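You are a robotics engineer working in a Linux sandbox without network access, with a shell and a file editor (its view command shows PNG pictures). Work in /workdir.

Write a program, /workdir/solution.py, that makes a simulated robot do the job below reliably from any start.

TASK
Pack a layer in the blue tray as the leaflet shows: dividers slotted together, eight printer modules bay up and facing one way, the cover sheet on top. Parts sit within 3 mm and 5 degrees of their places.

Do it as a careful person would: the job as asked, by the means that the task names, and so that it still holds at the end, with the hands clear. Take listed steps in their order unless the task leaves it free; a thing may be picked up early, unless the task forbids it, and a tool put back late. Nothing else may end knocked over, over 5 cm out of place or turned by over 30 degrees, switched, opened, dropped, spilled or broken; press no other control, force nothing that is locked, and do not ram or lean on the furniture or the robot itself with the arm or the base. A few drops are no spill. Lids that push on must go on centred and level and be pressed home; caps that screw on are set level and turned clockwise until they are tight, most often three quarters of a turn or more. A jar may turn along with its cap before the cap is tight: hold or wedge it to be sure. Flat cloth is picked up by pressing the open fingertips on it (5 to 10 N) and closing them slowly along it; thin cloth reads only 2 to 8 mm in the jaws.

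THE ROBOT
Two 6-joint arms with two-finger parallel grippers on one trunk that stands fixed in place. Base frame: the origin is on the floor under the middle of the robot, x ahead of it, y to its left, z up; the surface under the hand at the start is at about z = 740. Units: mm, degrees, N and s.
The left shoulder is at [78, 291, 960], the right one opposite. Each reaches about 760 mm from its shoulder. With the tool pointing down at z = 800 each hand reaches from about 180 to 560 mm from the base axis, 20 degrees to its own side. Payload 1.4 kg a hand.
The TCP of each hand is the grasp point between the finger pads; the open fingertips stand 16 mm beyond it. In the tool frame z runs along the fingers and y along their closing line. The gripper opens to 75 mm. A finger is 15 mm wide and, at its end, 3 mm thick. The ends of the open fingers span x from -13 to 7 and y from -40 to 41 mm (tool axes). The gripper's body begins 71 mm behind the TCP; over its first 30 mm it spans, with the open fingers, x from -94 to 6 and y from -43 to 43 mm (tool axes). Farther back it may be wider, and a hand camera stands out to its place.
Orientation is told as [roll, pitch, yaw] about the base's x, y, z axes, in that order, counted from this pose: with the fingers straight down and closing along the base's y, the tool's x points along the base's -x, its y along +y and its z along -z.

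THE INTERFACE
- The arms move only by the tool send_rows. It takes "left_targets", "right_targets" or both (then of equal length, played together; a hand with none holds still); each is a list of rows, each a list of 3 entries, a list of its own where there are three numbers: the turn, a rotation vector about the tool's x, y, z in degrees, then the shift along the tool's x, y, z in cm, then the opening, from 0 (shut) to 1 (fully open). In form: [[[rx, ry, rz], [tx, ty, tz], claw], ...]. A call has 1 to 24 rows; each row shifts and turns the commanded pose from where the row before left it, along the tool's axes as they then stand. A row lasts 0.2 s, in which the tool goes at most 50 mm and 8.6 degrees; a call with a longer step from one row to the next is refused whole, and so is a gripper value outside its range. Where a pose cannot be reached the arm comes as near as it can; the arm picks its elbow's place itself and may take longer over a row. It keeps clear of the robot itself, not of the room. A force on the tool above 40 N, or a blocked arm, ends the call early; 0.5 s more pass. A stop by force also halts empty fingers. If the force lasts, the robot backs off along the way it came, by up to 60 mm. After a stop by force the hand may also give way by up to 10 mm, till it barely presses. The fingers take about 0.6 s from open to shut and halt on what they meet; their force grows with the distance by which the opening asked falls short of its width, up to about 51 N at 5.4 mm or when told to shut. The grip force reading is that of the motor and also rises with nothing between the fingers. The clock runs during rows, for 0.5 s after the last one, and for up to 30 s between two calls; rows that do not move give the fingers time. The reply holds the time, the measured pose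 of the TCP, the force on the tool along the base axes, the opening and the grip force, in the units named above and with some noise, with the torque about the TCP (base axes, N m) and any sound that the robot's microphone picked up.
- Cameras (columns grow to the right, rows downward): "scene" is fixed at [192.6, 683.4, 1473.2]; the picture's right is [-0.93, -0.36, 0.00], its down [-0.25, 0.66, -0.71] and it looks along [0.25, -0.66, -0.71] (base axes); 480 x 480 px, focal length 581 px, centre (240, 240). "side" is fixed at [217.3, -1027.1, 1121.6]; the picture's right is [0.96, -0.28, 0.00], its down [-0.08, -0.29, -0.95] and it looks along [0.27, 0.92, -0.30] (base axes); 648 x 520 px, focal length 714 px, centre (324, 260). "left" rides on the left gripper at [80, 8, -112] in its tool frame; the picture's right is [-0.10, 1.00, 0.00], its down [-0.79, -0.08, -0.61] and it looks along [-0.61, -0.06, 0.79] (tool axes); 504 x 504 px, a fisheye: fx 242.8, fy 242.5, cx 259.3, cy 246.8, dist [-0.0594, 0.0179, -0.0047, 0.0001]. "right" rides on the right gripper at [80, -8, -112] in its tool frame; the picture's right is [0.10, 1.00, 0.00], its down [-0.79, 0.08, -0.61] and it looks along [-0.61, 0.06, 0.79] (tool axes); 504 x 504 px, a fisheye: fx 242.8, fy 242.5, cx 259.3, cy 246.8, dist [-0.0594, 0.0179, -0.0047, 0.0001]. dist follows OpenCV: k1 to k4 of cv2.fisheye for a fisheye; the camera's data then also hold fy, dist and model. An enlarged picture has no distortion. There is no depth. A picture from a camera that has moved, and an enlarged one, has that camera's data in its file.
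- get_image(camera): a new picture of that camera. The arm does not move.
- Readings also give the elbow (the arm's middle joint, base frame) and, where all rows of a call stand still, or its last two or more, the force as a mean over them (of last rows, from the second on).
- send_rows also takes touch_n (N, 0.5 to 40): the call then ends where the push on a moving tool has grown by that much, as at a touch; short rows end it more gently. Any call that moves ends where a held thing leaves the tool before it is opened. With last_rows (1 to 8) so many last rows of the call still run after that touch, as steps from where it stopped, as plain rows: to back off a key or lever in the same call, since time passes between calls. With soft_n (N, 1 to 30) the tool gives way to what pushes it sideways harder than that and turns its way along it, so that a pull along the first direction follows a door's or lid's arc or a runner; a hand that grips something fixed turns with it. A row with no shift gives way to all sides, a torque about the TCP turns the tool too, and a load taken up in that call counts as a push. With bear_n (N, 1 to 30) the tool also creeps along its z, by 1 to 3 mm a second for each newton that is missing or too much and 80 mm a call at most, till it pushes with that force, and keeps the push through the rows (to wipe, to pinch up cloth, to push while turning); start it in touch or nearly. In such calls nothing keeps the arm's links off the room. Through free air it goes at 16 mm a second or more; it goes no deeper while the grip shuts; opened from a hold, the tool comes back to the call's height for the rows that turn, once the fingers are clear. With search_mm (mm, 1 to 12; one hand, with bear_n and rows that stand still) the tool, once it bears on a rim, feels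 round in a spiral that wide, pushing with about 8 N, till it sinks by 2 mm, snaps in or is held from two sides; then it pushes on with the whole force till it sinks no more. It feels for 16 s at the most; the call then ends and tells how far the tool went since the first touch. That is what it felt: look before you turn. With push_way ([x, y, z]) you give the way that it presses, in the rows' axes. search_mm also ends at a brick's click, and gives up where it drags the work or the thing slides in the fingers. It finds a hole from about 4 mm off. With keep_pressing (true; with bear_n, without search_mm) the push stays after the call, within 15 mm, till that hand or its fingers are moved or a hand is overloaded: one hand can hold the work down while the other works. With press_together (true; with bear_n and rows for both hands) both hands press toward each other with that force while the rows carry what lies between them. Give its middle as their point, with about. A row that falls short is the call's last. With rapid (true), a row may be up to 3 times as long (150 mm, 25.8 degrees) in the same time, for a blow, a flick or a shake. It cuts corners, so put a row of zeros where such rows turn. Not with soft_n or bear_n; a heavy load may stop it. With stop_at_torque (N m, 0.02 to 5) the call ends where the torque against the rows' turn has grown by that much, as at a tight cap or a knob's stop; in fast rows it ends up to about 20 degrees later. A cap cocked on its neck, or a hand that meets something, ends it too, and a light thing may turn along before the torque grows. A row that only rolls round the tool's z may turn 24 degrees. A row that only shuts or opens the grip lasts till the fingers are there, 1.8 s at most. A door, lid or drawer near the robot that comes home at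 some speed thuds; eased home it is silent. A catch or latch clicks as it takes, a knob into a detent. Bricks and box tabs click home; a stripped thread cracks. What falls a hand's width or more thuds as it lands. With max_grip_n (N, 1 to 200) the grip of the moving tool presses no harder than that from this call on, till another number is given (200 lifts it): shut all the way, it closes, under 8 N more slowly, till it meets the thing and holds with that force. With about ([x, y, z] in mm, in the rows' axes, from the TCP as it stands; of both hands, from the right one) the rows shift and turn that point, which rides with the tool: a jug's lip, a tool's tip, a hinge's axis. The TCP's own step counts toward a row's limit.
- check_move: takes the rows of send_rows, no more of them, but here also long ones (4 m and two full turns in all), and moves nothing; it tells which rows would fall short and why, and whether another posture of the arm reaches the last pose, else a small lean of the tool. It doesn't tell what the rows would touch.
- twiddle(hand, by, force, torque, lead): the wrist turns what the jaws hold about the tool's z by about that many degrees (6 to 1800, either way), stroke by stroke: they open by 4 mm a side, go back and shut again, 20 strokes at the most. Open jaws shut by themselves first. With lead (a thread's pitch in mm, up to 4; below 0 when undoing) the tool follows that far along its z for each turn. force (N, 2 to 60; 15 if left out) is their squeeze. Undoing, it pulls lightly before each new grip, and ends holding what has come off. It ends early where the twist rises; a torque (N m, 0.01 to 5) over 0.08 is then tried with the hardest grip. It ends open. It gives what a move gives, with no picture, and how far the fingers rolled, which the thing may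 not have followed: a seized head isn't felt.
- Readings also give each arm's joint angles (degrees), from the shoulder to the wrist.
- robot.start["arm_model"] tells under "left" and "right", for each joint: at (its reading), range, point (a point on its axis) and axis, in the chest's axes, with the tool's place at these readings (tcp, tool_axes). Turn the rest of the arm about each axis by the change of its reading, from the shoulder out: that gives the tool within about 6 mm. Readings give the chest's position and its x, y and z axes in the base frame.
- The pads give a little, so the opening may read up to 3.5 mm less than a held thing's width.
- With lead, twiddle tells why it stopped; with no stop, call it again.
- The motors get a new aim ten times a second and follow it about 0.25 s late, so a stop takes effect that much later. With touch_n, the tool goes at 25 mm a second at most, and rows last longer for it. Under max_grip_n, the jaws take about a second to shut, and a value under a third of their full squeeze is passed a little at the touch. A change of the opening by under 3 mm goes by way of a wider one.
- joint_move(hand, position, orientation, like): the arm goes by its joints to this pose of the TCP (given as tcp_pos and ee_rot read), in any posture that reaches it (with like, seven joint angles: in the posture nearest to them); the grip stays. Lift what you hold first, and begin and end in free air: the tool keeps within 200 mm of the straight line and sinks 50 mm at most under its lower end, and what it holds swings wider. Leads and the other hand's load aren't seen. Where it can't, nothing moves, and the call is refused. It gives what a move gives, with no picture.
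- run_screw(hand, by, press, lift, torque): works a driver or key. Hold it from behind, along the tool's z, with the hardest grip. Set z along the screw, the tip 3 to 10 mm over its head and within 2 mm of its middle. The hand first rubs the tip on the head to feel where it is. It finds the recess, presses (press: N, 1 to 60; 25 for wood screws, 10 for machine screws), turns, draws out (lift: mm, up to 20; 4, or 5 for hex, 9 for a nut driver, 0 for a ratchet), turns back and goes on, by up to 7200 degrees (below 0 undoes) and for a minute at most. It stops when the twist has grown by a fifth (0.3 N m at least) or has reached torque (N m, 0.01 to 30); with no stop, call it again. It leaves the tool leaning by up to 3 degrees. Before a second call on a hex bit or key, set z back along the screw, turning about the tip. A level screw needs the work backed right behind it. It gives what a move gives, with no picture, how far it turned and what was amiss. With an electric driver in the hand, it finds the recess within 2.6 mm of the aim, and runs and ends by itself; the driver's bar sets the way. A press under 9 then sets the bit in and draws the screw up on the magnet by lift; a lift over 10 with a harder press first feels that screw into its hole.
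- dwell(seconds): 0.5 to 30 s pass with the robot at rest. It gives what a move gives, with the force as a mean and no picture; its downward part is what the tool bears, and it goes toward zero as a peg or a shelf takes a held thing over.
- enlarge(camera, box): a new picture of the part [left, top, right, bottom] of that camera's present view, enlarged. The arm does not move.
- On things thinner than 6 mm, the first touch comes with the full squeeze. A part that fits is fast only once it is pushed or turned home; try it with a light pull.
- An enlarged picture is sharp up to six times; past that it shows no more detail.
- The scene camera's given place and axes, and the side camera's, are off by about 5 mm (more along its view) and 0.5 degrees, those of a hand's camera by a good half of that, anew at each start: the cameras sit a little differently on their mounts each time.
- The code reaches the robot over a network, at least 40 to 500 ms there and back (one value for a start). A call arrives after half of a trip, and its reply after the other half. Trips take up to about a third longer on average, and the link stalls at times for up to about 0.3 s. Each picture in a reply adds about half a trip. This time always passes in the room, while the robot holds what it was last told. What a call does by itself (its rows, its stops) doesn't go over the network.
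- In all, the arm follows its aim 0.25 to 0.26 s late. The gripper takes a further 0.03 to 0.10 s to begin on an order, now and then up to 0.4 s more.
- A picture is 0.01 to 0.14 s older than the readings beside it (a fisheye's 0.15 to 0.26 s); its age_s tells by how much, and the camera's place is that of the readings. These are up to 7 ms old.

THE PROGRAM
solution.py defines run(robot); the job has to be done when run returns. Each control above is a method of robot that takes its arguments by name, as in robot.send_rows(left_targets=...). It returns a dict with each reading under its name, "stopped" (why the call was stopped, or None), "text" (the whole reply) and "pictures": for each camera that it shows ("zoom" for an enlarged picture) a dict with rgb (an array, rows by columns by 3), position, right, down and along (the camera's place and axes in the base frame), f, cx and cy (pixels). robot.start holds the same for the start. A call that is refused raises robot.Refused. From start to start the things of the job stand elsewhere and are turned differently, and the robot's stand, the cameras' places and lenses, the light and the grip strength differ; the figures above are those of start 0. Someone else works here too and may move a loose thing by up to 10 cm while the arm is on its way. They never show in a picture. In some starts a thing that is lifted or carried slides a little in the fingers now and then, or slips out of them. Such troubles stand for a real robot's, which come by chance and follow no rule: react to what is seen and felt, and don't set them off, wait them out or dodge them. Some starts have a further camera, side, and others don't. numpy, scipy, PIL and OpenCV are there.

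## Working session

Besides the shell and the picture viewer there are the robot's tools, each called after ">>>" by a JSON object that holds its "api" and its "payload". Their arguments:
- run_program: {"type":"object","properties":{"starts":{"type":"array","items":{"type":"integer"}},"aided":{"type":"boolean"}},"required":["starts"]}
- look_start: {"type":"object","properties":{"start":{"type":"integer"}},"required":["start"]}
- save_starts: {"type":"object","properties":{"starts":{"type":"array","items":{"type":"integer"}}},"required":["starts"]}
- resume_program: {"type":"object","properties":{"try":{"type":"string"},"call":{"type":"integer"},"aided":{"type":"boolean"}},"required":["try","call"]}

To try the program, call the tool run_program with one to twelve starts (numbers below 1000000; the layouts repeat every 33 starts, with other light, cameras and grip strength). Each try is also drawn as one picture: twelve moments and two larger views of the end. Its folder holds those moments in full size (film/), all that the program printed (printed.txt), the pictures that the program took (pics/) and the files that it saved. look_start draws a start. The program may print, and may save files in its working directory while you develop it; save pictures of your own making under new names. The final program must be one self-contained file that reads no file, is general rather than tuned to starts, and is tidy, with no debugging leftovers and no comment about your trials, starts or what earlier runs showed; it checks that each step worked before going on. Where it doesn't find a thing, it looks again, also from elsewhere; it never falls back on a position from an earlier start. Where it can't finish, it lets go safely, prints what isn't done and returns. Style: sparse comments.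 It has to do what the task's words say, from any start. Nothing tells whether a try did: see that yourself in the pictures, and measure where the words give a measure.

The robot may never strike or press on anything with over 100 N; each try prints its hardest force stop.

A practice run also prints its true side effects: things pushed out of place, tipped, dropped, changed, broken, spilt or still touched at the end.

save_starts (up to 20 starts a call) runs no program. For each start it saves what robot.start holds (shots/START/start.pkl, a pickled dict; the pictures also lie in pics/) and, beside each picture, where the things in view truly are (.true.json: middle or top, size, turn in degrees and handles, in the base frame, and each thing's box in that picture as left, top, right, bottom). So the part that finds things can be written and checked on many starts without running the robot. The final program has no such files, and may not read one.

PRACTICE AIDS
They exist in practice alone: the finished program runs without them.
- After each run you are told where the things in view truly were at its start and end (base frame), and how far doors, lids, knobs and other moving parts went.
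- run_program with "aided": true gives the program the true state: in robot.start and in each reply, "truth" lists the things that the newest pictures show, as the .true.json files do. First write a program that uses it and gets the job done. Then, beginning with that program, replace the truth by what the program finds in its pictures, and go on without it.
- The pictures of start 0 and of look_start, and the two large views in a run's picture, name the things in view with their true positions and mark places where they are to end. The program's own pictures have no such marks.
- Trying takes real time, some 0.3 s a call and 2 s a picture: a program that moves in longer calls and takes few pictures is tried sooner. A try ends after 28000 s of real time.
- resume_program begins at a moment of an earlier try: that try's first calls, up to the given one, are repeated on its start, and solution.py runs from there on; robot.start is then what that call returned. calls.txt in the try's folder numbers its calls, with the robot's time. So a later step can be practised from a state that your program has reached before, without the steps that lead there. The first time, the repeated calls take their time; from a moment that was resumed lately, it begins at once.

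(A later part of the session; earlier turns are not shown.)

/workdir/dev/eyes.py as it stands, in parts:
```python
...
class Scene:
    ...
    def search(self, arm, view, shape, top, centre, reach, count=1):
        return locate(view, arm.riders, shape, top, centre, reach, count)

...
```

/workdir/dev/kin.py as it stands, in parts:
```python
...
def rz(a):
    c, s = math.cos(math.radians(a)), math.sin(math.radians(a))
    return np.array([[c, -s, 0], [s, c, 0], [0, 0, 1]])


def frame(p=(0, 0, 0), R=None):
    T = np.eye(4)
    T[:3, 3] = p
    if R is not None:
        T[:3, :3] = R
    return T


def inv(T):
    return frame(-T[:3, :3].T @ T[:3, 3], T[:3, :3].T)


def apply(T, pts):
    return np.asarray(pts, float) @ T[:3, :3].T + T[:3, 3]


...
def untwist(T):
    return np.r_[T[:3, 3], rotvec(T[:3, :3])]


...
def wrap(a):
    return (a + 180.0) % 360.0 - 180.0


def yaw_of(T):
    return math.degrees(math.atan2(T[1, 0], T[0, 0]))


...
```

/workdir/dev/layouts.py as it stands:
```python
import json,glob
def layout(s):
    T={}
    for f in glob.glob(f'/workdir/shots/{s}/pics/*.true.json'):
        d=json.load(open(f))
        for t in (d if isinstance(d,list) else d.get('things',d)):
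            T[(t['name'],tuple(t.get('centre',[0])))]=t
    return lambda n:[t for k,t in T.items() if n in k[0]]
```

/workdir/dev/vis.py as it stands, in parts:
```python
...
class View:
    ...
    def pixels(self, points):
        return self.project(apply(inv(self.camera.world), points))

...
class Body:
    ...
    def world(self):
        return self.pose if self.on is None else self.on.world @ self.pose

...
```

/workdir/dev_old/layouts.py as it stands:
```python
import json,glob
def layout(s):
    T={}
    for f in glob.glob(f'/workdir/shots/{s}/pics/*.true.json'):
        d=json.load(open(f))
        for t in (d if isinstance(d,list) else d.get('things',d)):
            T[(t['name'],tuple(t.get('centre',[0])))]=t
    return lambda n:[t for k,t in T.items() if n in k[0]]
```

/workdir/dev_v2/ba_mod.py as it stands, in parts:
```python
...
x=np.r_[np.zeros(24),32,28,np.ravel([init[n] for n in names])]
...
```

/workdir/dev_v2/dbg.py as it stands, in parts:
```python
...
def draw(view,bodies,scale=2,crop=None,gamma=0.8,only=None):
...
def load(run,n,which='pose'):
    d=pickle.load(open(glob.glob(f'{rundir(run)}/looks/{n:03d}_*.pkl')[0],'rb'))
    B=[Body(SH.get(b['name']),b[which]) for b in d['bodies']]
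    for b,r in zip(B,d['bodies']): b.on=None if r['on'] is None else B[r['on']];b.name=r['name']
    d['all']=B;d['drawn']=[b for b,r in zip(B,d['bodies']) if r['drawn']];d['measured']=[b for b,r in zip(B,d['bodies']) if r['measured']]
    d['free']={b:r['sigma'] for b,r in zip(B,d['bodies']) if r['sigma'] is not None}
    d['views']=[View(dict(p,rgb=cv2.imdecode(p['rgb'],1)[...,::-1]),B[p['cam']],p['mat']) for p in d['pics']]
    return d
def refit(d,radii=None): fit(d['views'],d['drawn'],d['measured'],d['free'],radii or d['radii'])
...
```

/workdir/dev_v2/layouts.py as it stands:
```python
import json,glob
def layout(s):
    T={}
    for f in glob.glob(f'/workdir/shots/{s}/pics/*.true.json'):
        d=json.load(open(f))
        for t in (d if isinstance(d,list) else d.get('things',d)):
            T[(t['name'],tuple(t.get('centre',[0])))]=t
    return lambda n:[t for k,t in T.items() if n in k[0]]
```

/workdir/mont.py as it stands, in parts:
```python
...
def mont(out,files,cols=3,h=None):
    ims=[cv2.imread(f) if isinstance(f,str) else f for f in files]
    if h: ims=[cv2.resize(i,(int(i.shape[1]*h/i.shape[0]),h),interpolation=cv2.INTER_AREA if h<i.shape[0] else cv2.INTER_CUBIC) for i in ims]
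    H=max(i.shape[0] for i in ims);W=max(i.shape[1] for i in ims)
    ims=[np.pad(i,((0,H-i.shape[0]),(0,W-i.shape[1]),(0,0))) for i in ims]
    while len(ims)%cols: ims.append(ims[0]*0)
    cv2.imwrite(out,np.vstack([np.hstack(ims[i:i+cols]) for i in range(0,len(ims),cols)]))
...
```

View /workdir/m.png

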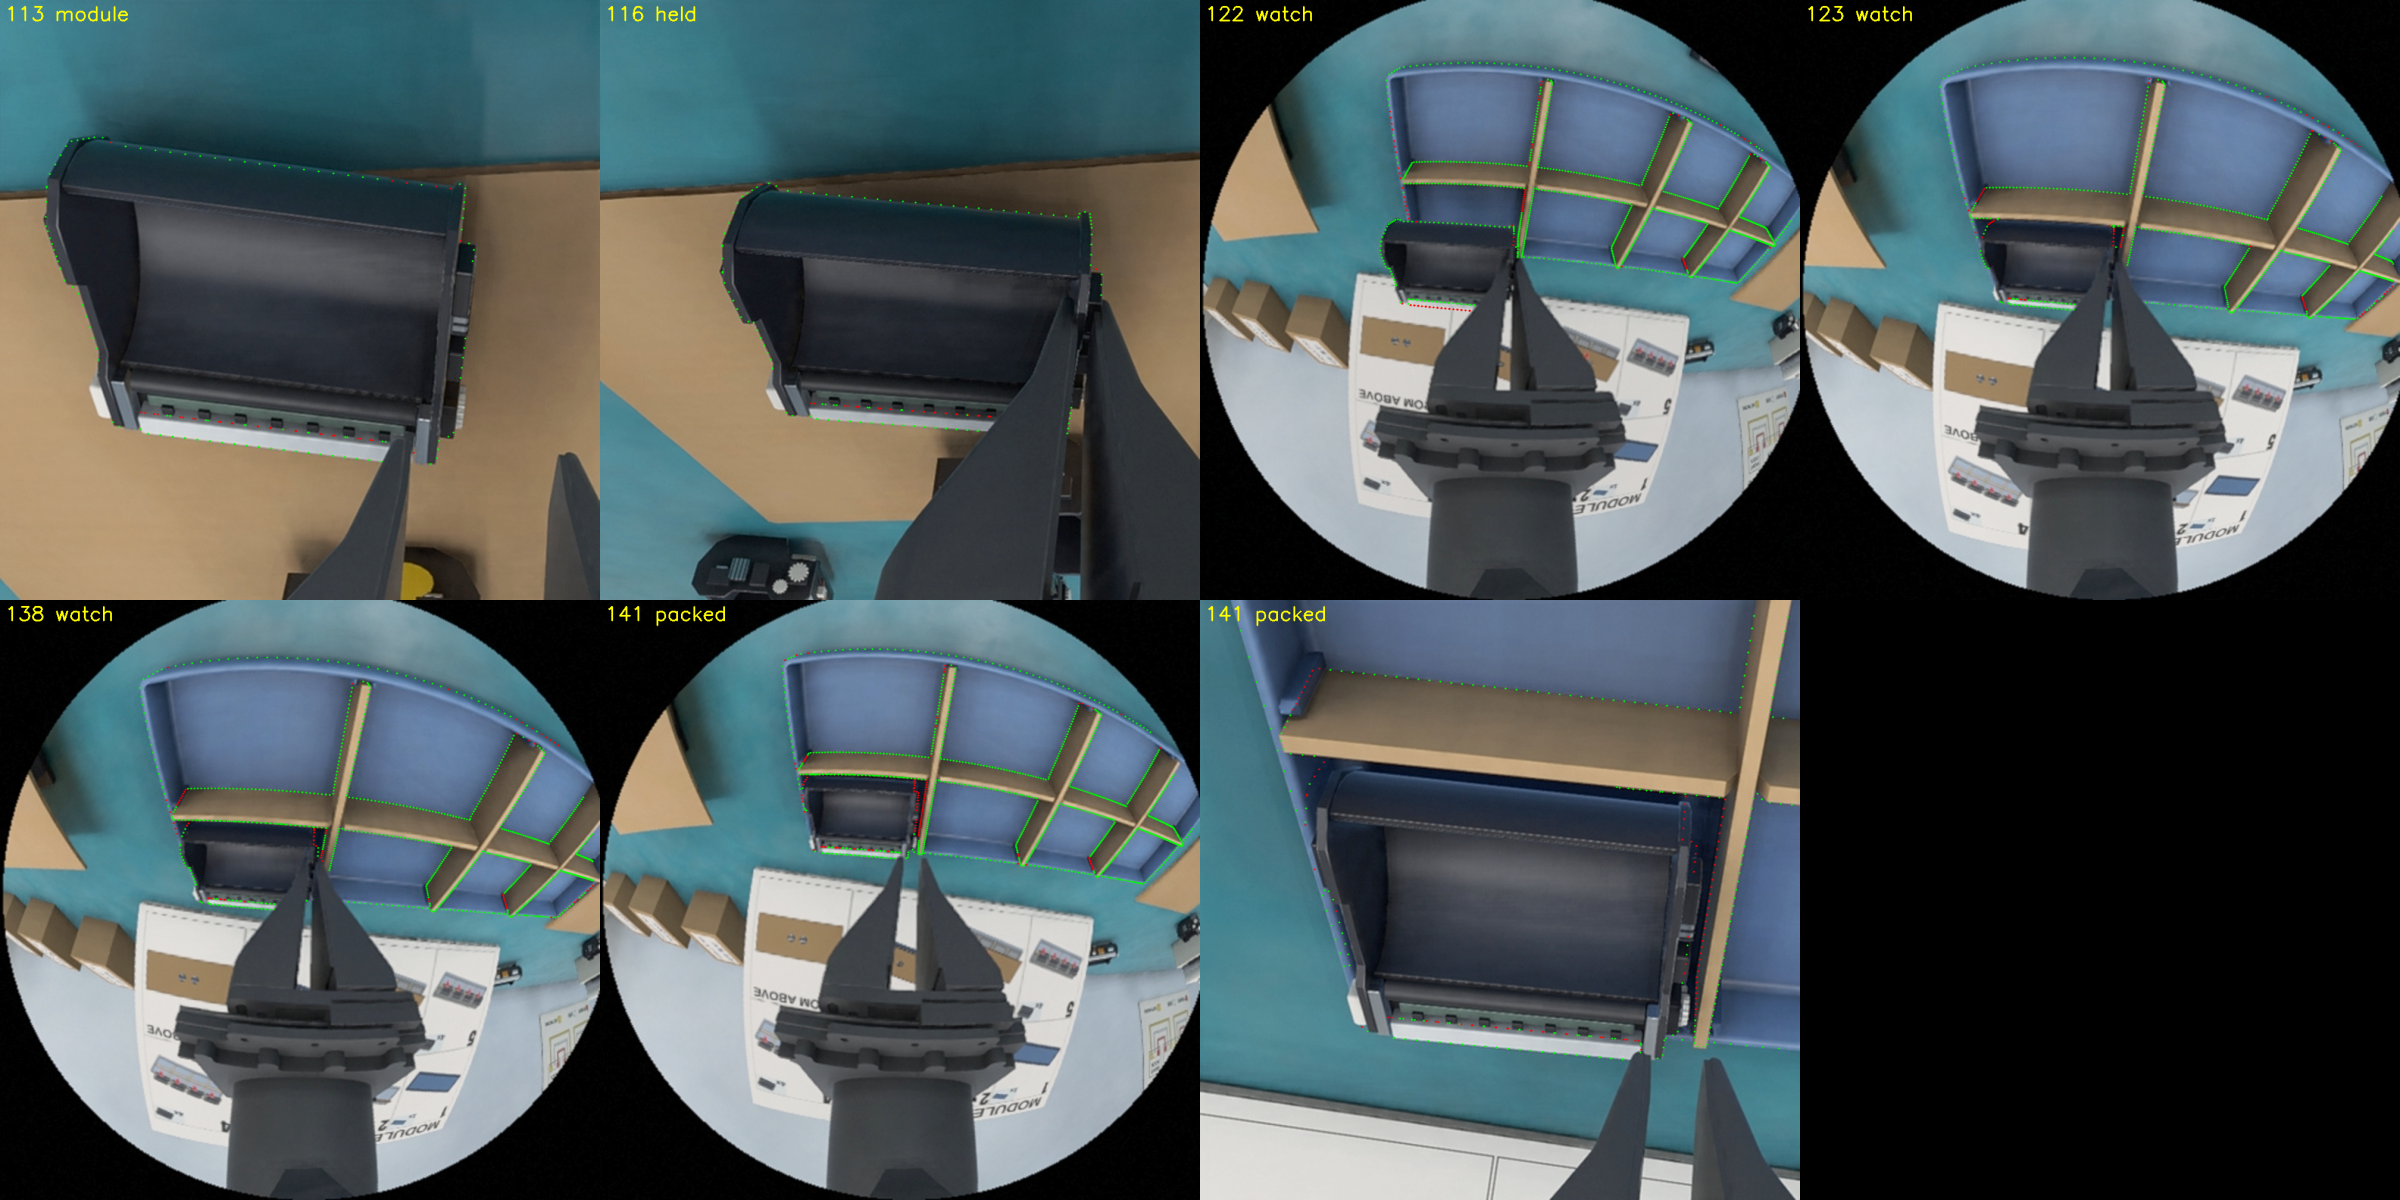

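```bash
cd /workdir; cat > dev/t.py <<'E'
import re,glob,numpy as np,pickle,json
np.set_printoptions(precision=2,suppress=True)
for d in sorted(glob.glob('runs/019*')):
    A=[];B=[]
    for l in open(d+'/log.txt'):
        if 'STEP module 2' in l: break
        m=re.search(r'candidate.* True ([\d.]+) .*vs truth \[(.*?)\]',l)
        if m: A.append([float(x) for x in m[2].split()]+[float(m[1])])
        m=re.search(r'at module.*vs truth \[(.*?)\]',l)
        if m: B.append([float(x) for x in m[1].split()])
    t=pickle.load(open(sorted(glob.glob(d+'/looks/*module.pkl'))[0],'rb'))['truth']
    print(d,np.median(A,0),np.round(B[0],1),{tuple(x['size']) for x in t if 'printer' in x['name']},[x['size'] for x in t if 'layer tray' in x['name']])
import sys;sys.path.insert(0,'dev')
from layouts import layout
for s in (0,2,8,21,13,3): print(s,{tuple(x['size']) for x in layout(s)('printer')})
E
python dev/t.py; cat dev/ba_mod.py | head -70
```

```text
runs/019_start101 [2.32 3.05 6.89 0.82] [ 6.4 -0.4  8.2] {(71.0, 60.0, 32.0)} [[331.0, 143.0, 22.0]]
runs/019_start102 [ 5.86 -9.71  3.89  0.83] [10.9 -0.7  8.6] {(71.0, 60.0, 32.0)} [[331.0, 143.0, 22.0]]
runs/019_start107 [-13.62   9.23   4.95   0.81] [-5.4  5.6  6.7] {(71.0, 60.0, 32.0)} [[331.0, 143.0, 22.0]]
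runs/019_start112 [-0.2   1.34  6.42  0.83] [10.4 -2.8  8.4] {(71.0, 60.0, 32.0)} [[331.0, 143.0, 22.0]]
runs/019_start120 [-14.92   7.08   9.16   0.82] [-17.6   1.7   8.3] {(71.0, 60.0, 32.0)} [[331.0, 143.0, 22.0]]
runs/019_start99 [-3.41  2.04  7.14  0.76] [ 1.7 -2.2  8.1] {(71.0, 60.0, 32.0)} [[331.0, 143.0, 22.0]]
0 {(71.0, 60.0, 32.0)}
2 {(71.0, 60.0, 32.0)}
8 {(71.0, 60.0, 32.0)}
21 {(71.0, 60.0, 32.0)}
13 {(71.0, 60.0, 32.0)}
3 {(71.0, 60.0, 32.0)}
import sys;sys.path.insert(0,'dev')
from kin import *
import pickle
from scipy.optimize import least_squares
np.set_printoptions(precision=2,suppress=True,linewidth=160)
L=[e for e in pickle.load(open('runs/007_start0/left_log.pkl','rb'))[0] if e['box'] is not None]
off={3:(140,170,0,0),6:(150,160,840,0),4:(140,180,0,840),14:(130,180,840,840)}
obs={3:{'-':dict(A=(497,77),B=(237,75),C=(135,120),D=(67,222),E=(66,332),F=(118,378),G=(265,378),H=(295,345),I=(487,345),J=(517,377),K=(672,376),L=(711,342),M=(700,178),N=(525,150)),
 '+':dict(F=(196,714),G=(287,713),H=(303,694),I=(427,692),J=(447,711),K=(555,710),L=(578,689),E=(156,676),i=(542,686),o=(578,686))},
6:{'+':dict(A=(1096,67),B=(1365,66),C=(1471,110),D=(1551,212),E=(1565,319),F=(1520,369),G=(1372,371),H=(1335,338),I=(1141,338),J=(1110,371),K=(935,372),L=(897,343),M=(896,171),N=(1070,143),i=(976,408),o=(917,407)),
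 '-':dict(F=(1366,730),G=(1273,732),H=(1251,713),I=(1120,714),J=(1100,737),K=(988,739),L=(958,712),E=(1399,689),i=(1007,713),o=(972,713))},
4:{'-':dict(E=(80,955),F=(125,963),G=(262,966),H=(297,962),I=(473,966),J=(508,972),K=(665,975),L=(697,972),i=(630,1037),o=(683,1038)),
 '+':dict(i=(576,1585),o=(614,1586),F=(177,1619),G=(288,1621),H=(305,1606),I=(447,1610),J=(470,1622),K=(595,1625),L=(617,1612),E=(140,1590))},
14:{'-':dict(o=(944,964),i=(950,1020),L=(895,957),E=(962,1542),F=(948,1500),G=(936,1360)),'+':dict(o=(1535,931),i=(1535,989),L=(1587,920),E=(1553,1520),F=(1565,1480),G=(1568,1345))}}
init=dict(A=(12,-16),B=(-14,-16),C=(-24,-11),D=(-29,-1),E=(-29,11),F=(-24,16),G=(-11,16),H=(-8,13),I=(8,13),J=(11,16),K=(25,16),L=(28,13),M=(28,-4),N=(14,-8),i=(21,17),o=(27,17))
names=list(init)
mods={3:(455,236,759,-94),6:(455,236,759,-94),4:(455,236,759,-94),14:(348,255,759,116)}
T0={}
for v in obs:
    p=L[v]['pic'];C=frame(p['position'],np.c_[p['right'],p['down'],p['along']]);m=mods[v]
    T0[v]=inv(C)@frame(m[:3],rz(m[3]))
def px(v,uv):
    u0,v0,a,b=off[v];return np.array([(uv[0]-a+.5)/3-.5+u0,(uv[1]-b+.5)/3-.5+v0])
def unpack(x):
    Ts={v:T0[v]@frame(x[6*i:6*i+3],turn(x[6*i+3:6*i+6])) for i,v in enumerate(obs)}
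    return Ts,x[24],x[25],{n:x[26+2*i:28+2*i] for i,n in enumerate(names)}
def res(x):
    Ts,a,w,P=unpack(x);r=[]
    for v in obs:
        p=L[v]['pic']
        for sg in obs[v]:
            for n,uv in obs[v][sg].items():
                X=apply(Ts[v],[(1 if sg=='+' else -1)*(w if n.islower() else a),*P[n]])
                r+=list(p['f']*X[:2]/X[2]+[p['cx']-.5,p['cy']-.5]-px(v,uv))
    r+=[10*(P['A'][1]+16),10*(P['B'][1]+16),10*(P['F'][1]-P['K'][1]),10*(P['E'][0]+30),10*(a-32)]
    return np.array(r)
x=np.r_[np.zeros(24),32,28,np.ravel([init[n] for n in names])]
s=least_squares(res,x,loss='soft_l1');Ts,a,w,P=unpack(s.x)
print(np.std(s.fun),a,w,{n:P[n].round(1).tolist() for n in P})
for i,v in enumerate(obs): print(v,s.x[6*i:6*i+6],np.linalg.norm(Ts[v][:3,3]),np.linalg.norm(T0[v][:3,3]))
pickle.dump(Ts,open('dev/modposes.pkl','wb'))
def hit(v,uv,axis,val):
    p=L[v]['pic'];u=px(v,uv);d=np.r_[(u-[p['cx']-.5,p['cy']-.5])/p['f'],1];Ti=inv(Ts[v]);d=Ti[:3,:3]@d;o=Ti[:3,3]
    return o+d*(val-o[axis])/d[axis]
def tri(*vs):
    A=np.zeros((3,3));b=np.zeros(3)
    for v,uv in vs:
        p=L[v]['pic'];u=px(v,uv);d=np.r_[(u-[p['cx']-.5,p['cy']-.5])/p['f'],1];Ti=inv(Ts[v]);d=Ti[:3,:3]@d;d/=np.linalg.norm(d);M=np.eye(3)-np.outer(d,d);A+=M;b+=M@Ti[:3,3]
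    return np.linalg.solve(A,b)
print('-x blockA top',tri((3,(153,302)),(4,(166,922)),(14,(926,1468))),tri((3,(270,302)),(4,(270,924)),(14,(917,1378))))
print('-x blockB top',tri((3,(382,291)),(4,(382,920)),(14,(904,1277))),tri((3,(470,291)),(4,(460,921)),(14,(899,1206))))
print('-x fins top',tri((3,(262,273)),(4,(280,912))),tri((3,(352,273)),(4,(352,914))))
print('-x blockC',tri((3,(686,262)),(4,(668,926))))
print('gear small',tri((3,(560,286)),(4,(547,905))),'gear big',tri((3,(636,208)),(4,(620,897))))
print('lever',tri((6,(948,340)),(14,(1618,972))),tri((6,(1060,340)),(14,(1615,1073))),tri((6,(950,366)),(4,(577,1628))))
print('+x blockA',tri((6,(1362,293)),(14,(1588,1350))),tri((6,(1481,292)),(14,(1585,1442))))
print('conn',tri((4,(708,1108)),(14,(1032,913))),tri((4,(704,1178)),(14,(1094,911))))
print('green',tri((4,(583,1055)),(14,(980,1067))),tri((4,(537,1556)),(14,(1505,1043)),(3,(506,660))),tri((4,(611,1056)),(14,(978,1038))))
print('cap',tri((4,(529,1022)),(14,(950,1129))),tri((4,(680,1024)),(14,(938,967))),tri((4,(529,996)),(14,(928,1130))),tri((14,(1539,1100)),(3,(467,692))))
print('lip',tri((4,(93,980)),(14,(980,1533)),(3,(85,368))))
for n,v,x,pts in(('A-',3,-34.5,[(153,224),(270,302)]),('B-',3,-34.5,[(380,187),(470,291)]),('fin',3,-35,[(258,170),(352,273)]),('C-',3,-34.5,[(566,170),(686,262)]),('gs',3,-35.5,[(560,286),(600,286)]),('gb',3,-35.5,[(636,208),(690,208)]),('A+',6,34.5,[(1360,215),(1481,292)]),('C+',6,34.5,[(922,158),(1043,266)]),('lev',6,35.5,[(948,283),(1060,345)]),('yel',6,35,[(1280,170),(1406,170),(1280,103),(1113,171),(1113,219)])):
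    print(n,[hit(v,p,0,x)[1:].round(1).tolist() for p in pts])
```

```bash
cd /workdir; cat > dev/t.py <<'E'
import sys;sys.path.insert(0,'/workdir/dev')
from dbg import *
import os
# index of module looks: direction of the camera in the module's frame
idx=[]
for d in sorted(glob.glob('runs/019*')):
    last=None
    for f in sorted(glob.glob(d+'/looks/*.pkl'),key=lambda f:int(os.path.basename(f).split('_')[0])):
        tag=f.split('_')[-1][:-4]
        if tag not in('module','held','packed','watch'): continue
        k=pickle.load(open(f,'rb'))
        if k['call']==last: continue
        last=k['call'];B=k['bodies']
        def W(i): return B[i]['pose'] if B[i]['on'] is None else W(B[i]['on'])@B[i]['pose']
        m=[i for i,b in enumerate(B) if b['name']=='MODULE' and b['measured']][0]
        eye=(inv(W(m))@W(k['pics'][-1]['cam']))[:3,3]
        ts=[t for t in k['truth'] if 'printer' in t['name']]
        t=min(ts,key=lambda t:np.linalg.norm(W(m)[:3,3]-t['centre'])) if ts else None
        idx.append(dict(run=d[5:],n=int(os.path.basename(f).split('_')[0]),tag=tag,eye=eye,truth=t,err=W(m)[:3,3]-t['centre'] if t else np.ones(3)*99,yaw=wrap(yaw_of(W(m))-t['yaw']) if t else 99))
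pickle.dump(idx,open('dev/idx.pkl','wb'))
import collections;print(collections.Counter((i['tag'],np.linalg.norm(i['err'])<25 and abs(i['yaw'])<6) for i in idx))
good=[i for i in idx if i['tag']=='module' and np.linalg.norm(i['err'])<25 and abs(i['yaw'])<4 and np.linalg.norm(i['eye'])<215 and i['truth']['centre'][2]!=760]
print(len(good));ims=[]
for az in range(0,360,45):
    i=min(good,key=lambda i:abs(wrap(np.degrees(np.arctan2(i['eye'][1],i['eye'][0]))-az)));print(az,i['run'],i['n'],i['eye'])
    d=load(i['run'],i['n']);v=d['views'][0];uv=v.pixels(d['measured'][0].corners)
    ims.append(draw(v,d['drawn'],2,[*uv.min(0),*uv.max(0)],0.6,only=d['measured']))
mont('m.png',ims,4,520)
E
python dev/t.py
```

```text
Traceback (most recent call last):
  File "/workdir/dev/t.py", line 15, in <module>
    m=[i for i,b in enumerate(B) if b['name']=='MODULE' and b['measured']][0]
      ~~~~~~~~~~~~~~~~~~~~~~~~~~~~~~~~~~~~~~~~~~~~~~~~~~~~~~~~~~~~~~~~~~~~^^^
IndexError: list index out of range
```

View /workdir/m.png

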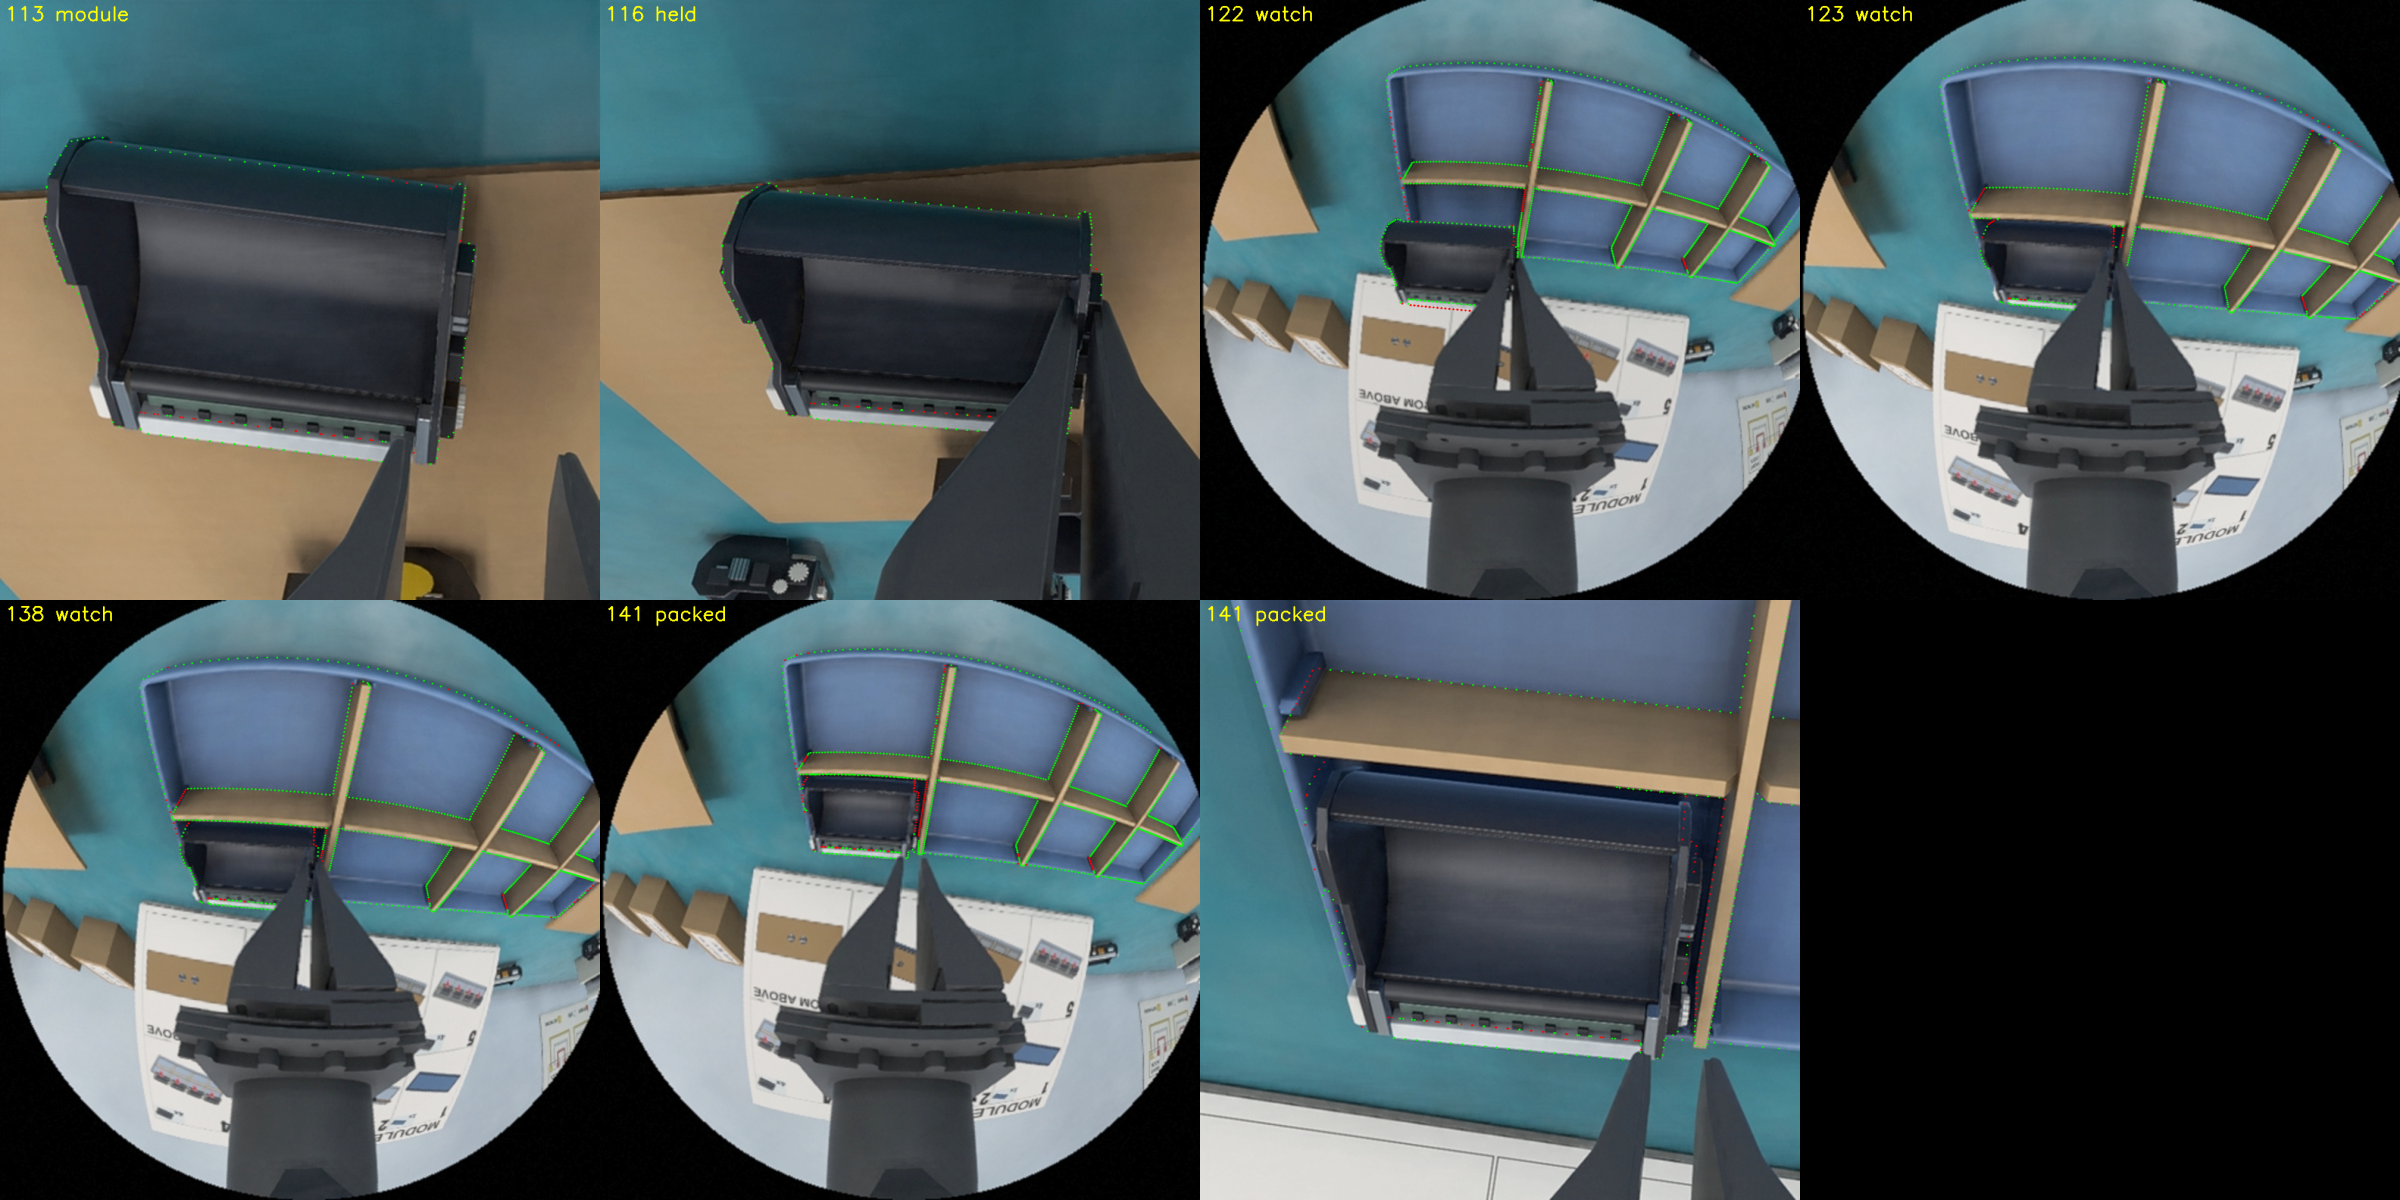

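```bash
cd /workdir; sed -i "s/        m=\[i for i,b in enumerate(B) if b\['name'\]=='MODULE' and b\['measured'\]\]\[0\]/        m=next((i for i,b in enumerate(B) if b['name']=='MODULE' and b['measured']),None)\n        if m is None: continue/" dev/t.py; time python dev/t.py; du -sh runs; df -h /workdir | tail -1
```

```text
Counter({('module', np.False_): 3470, ('watch', True): 1349, ('module', True): 1062, ('held', True): 128, ('packed', True): 90, ('watch', False): 21})
87
0 019_start107 955 [ 88.45  33.55 166.26]
45 019_start101 2595 [ 52.76 111.41 138.4 ]
90 019_start102 3099 [-22.79 131.36 106.77]
135 019_start120 2158 [-106.58   27.04  150.05]
180 019_start101 2166 [-145.15    1.55   87.84]
225 019_start112 2483 [ -36.6  -109.55  160.82]
270 019_start107 136 [ -11.02 -123.58  148.84]
315 019_start101 682 [  49.15 -104.62  137.16]
5.9G	runs
/dev/vda        252G  7.5G   74G  10% /
real	0m14.528s
user	0m5.020s
sys	0m4.924s
```

View /workdir/m.png

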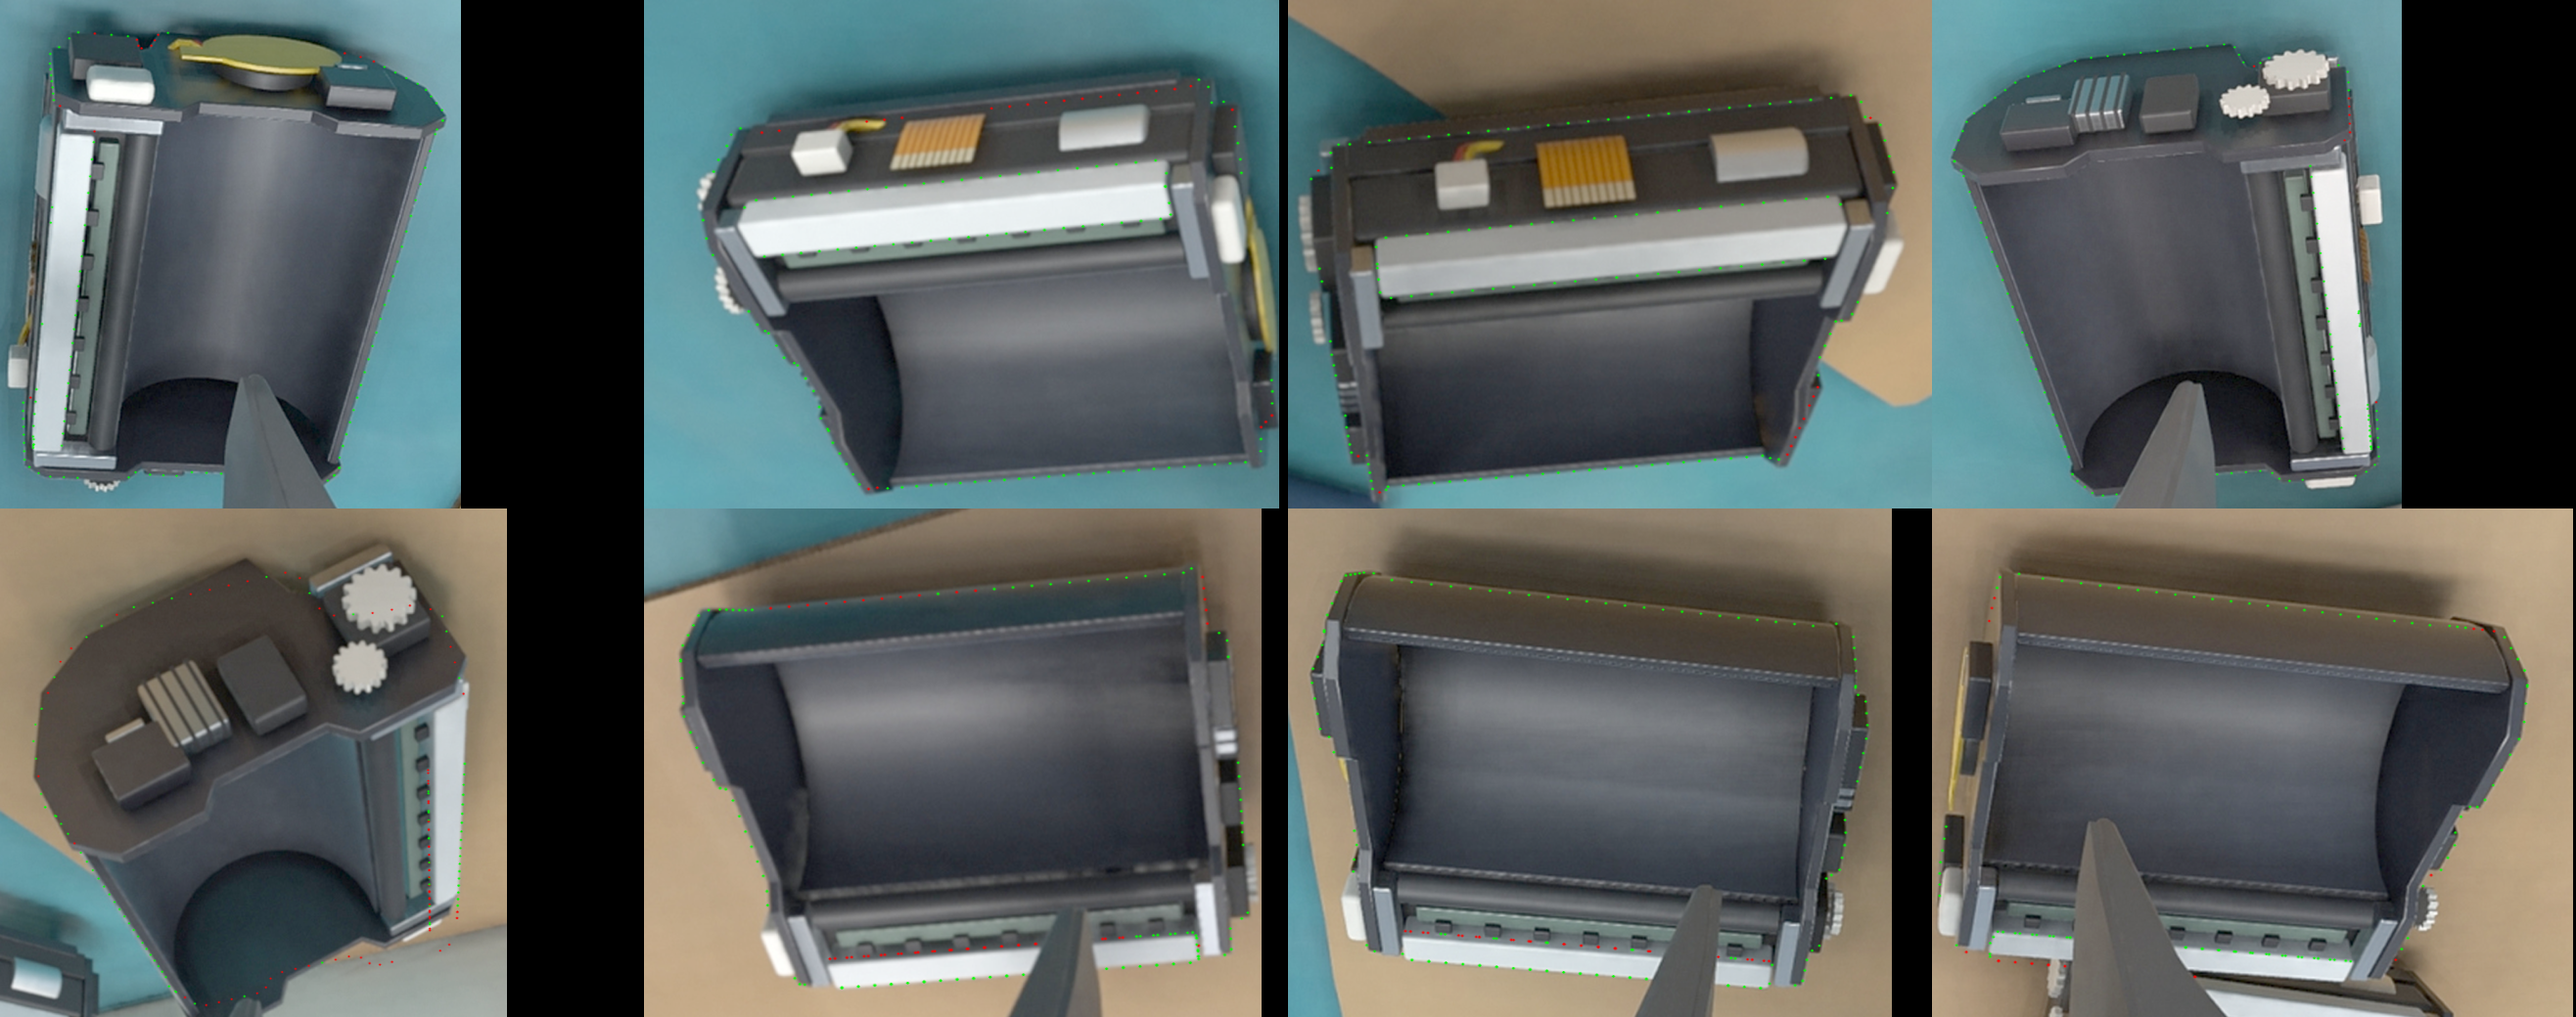

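```bash
cd /workdir; cat > dev/t.py <<'E'
import sys;sys.path.insert(0,'/workdir/dev')
from dbg import *
idx=pickle.load(open('dev/idx.pkl','rb'))
def tray_truth(truth):
    t=[t for t in truth if 'layer tray' in t['name']]
    if not t: return None
    T=frame([*t[0]['centre'][:2],740],rz(t[0]['yaw']%180-180))
    return T
A=[];b=[];pairs=[]
for i,j in zip(idx,idx[1:]):
    if i['tag']=='held' and j['tag']=='watch' and i['run']==j['run']:
        h=load(i['run'],i['n'],'before');m=h['measured'][0];refit(h);h['free']={m:np.array([20,20,20,9,9,9.])};refit(h,(3,1.8,1.2,1.2))
        d=load(j['run'],j['n']);T=tray_truth(d['truth']);tray=[x for x in d['measured'] if x.name=='TRAY']
        if T is None or not tray or m.score<.6: continue
        mod=[x for x in d['measured'] if x.name=='MODULE'][0];W=mod.on.world@m.pose
        if np.linalg.norm(untwist(inv(W)@mod.world))>6 or np.linalg.norm(j['err'])>15: continue
        c=apply(inv(W)@tray[0].world@inv(T),j['truth']['centre']);eye=(inv(W)@d['views'][0].camera.world)[:3,3]
        A.append(np.c_[np.eye(3),-eye]);b.append(c);pairs.append((i,j))
A=np.array(A);b=np.array(b);w=np.ones(len(b))
for _ in range(8):
    x=np.linalg.lstsq((A*w[:,None,None]).reshape(-1,4),(b*w[:,None]).ravel(),rcond=None)[0];r=b-A@x;w=1/np.sqrt(1+(r**2).sum(1)/3)
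print(len(b),x.round(4).tolist(),np.median(np.abs(r),0),A[:,:,3].std(0),A[:,:,3].mean(0))
pickle.dump(pairs,open('dev/pairs.pkl','wb'))
Z=[]
for i in idx:
    if i['tag']=='module' and np.linalg.norm(i['err'])<25 and abs(i['yaw'])<4 and i['truth']['centre'][2]!=760 and i['truth']['tilt']==0 and (len(Z)<150):
        if np.linalg.norm(i['eye'])>230 and np.random.rand()<.8: continue
        h=load(i['run'],i['n']);m=h['measured'][0];h['free']={m:np.array([30,30,30,9,9,9.])};refit(h,(3,1.8,1.2,1.2))
        if m.score>.65: Z.append((i['eye'][2],m.world[2,3]-i['truth']['centre'][2]))
Z=np.array(Z)
for lo,hi in((100,160),(160,200),(200,280),(280,400)):
    k=(Z[:,0]>lo)&(Z[:,0]<=hi);print(k.sum(),np.median(Z[k],0) if k.any() else '',Z[k,1].std())
E
time python dev/t.py
```

```text
94 [0.4826, -1.1989, -0.6455, 0.0259] [0.52 0.8  0.76] [47.69 37.91 17.94] [ -18.17  101.05 -109.44]
39 [140.59   7.4 ] 2.9088853253942593
3 [166.26   6.43] 0.9014318710970393
19 [255.65   6.49] 2.5510696521498493
25 [286.1    6.18] 3.629662575139023
real	0m30.697s
user	0m29.783s
sys	0m0.513s
```

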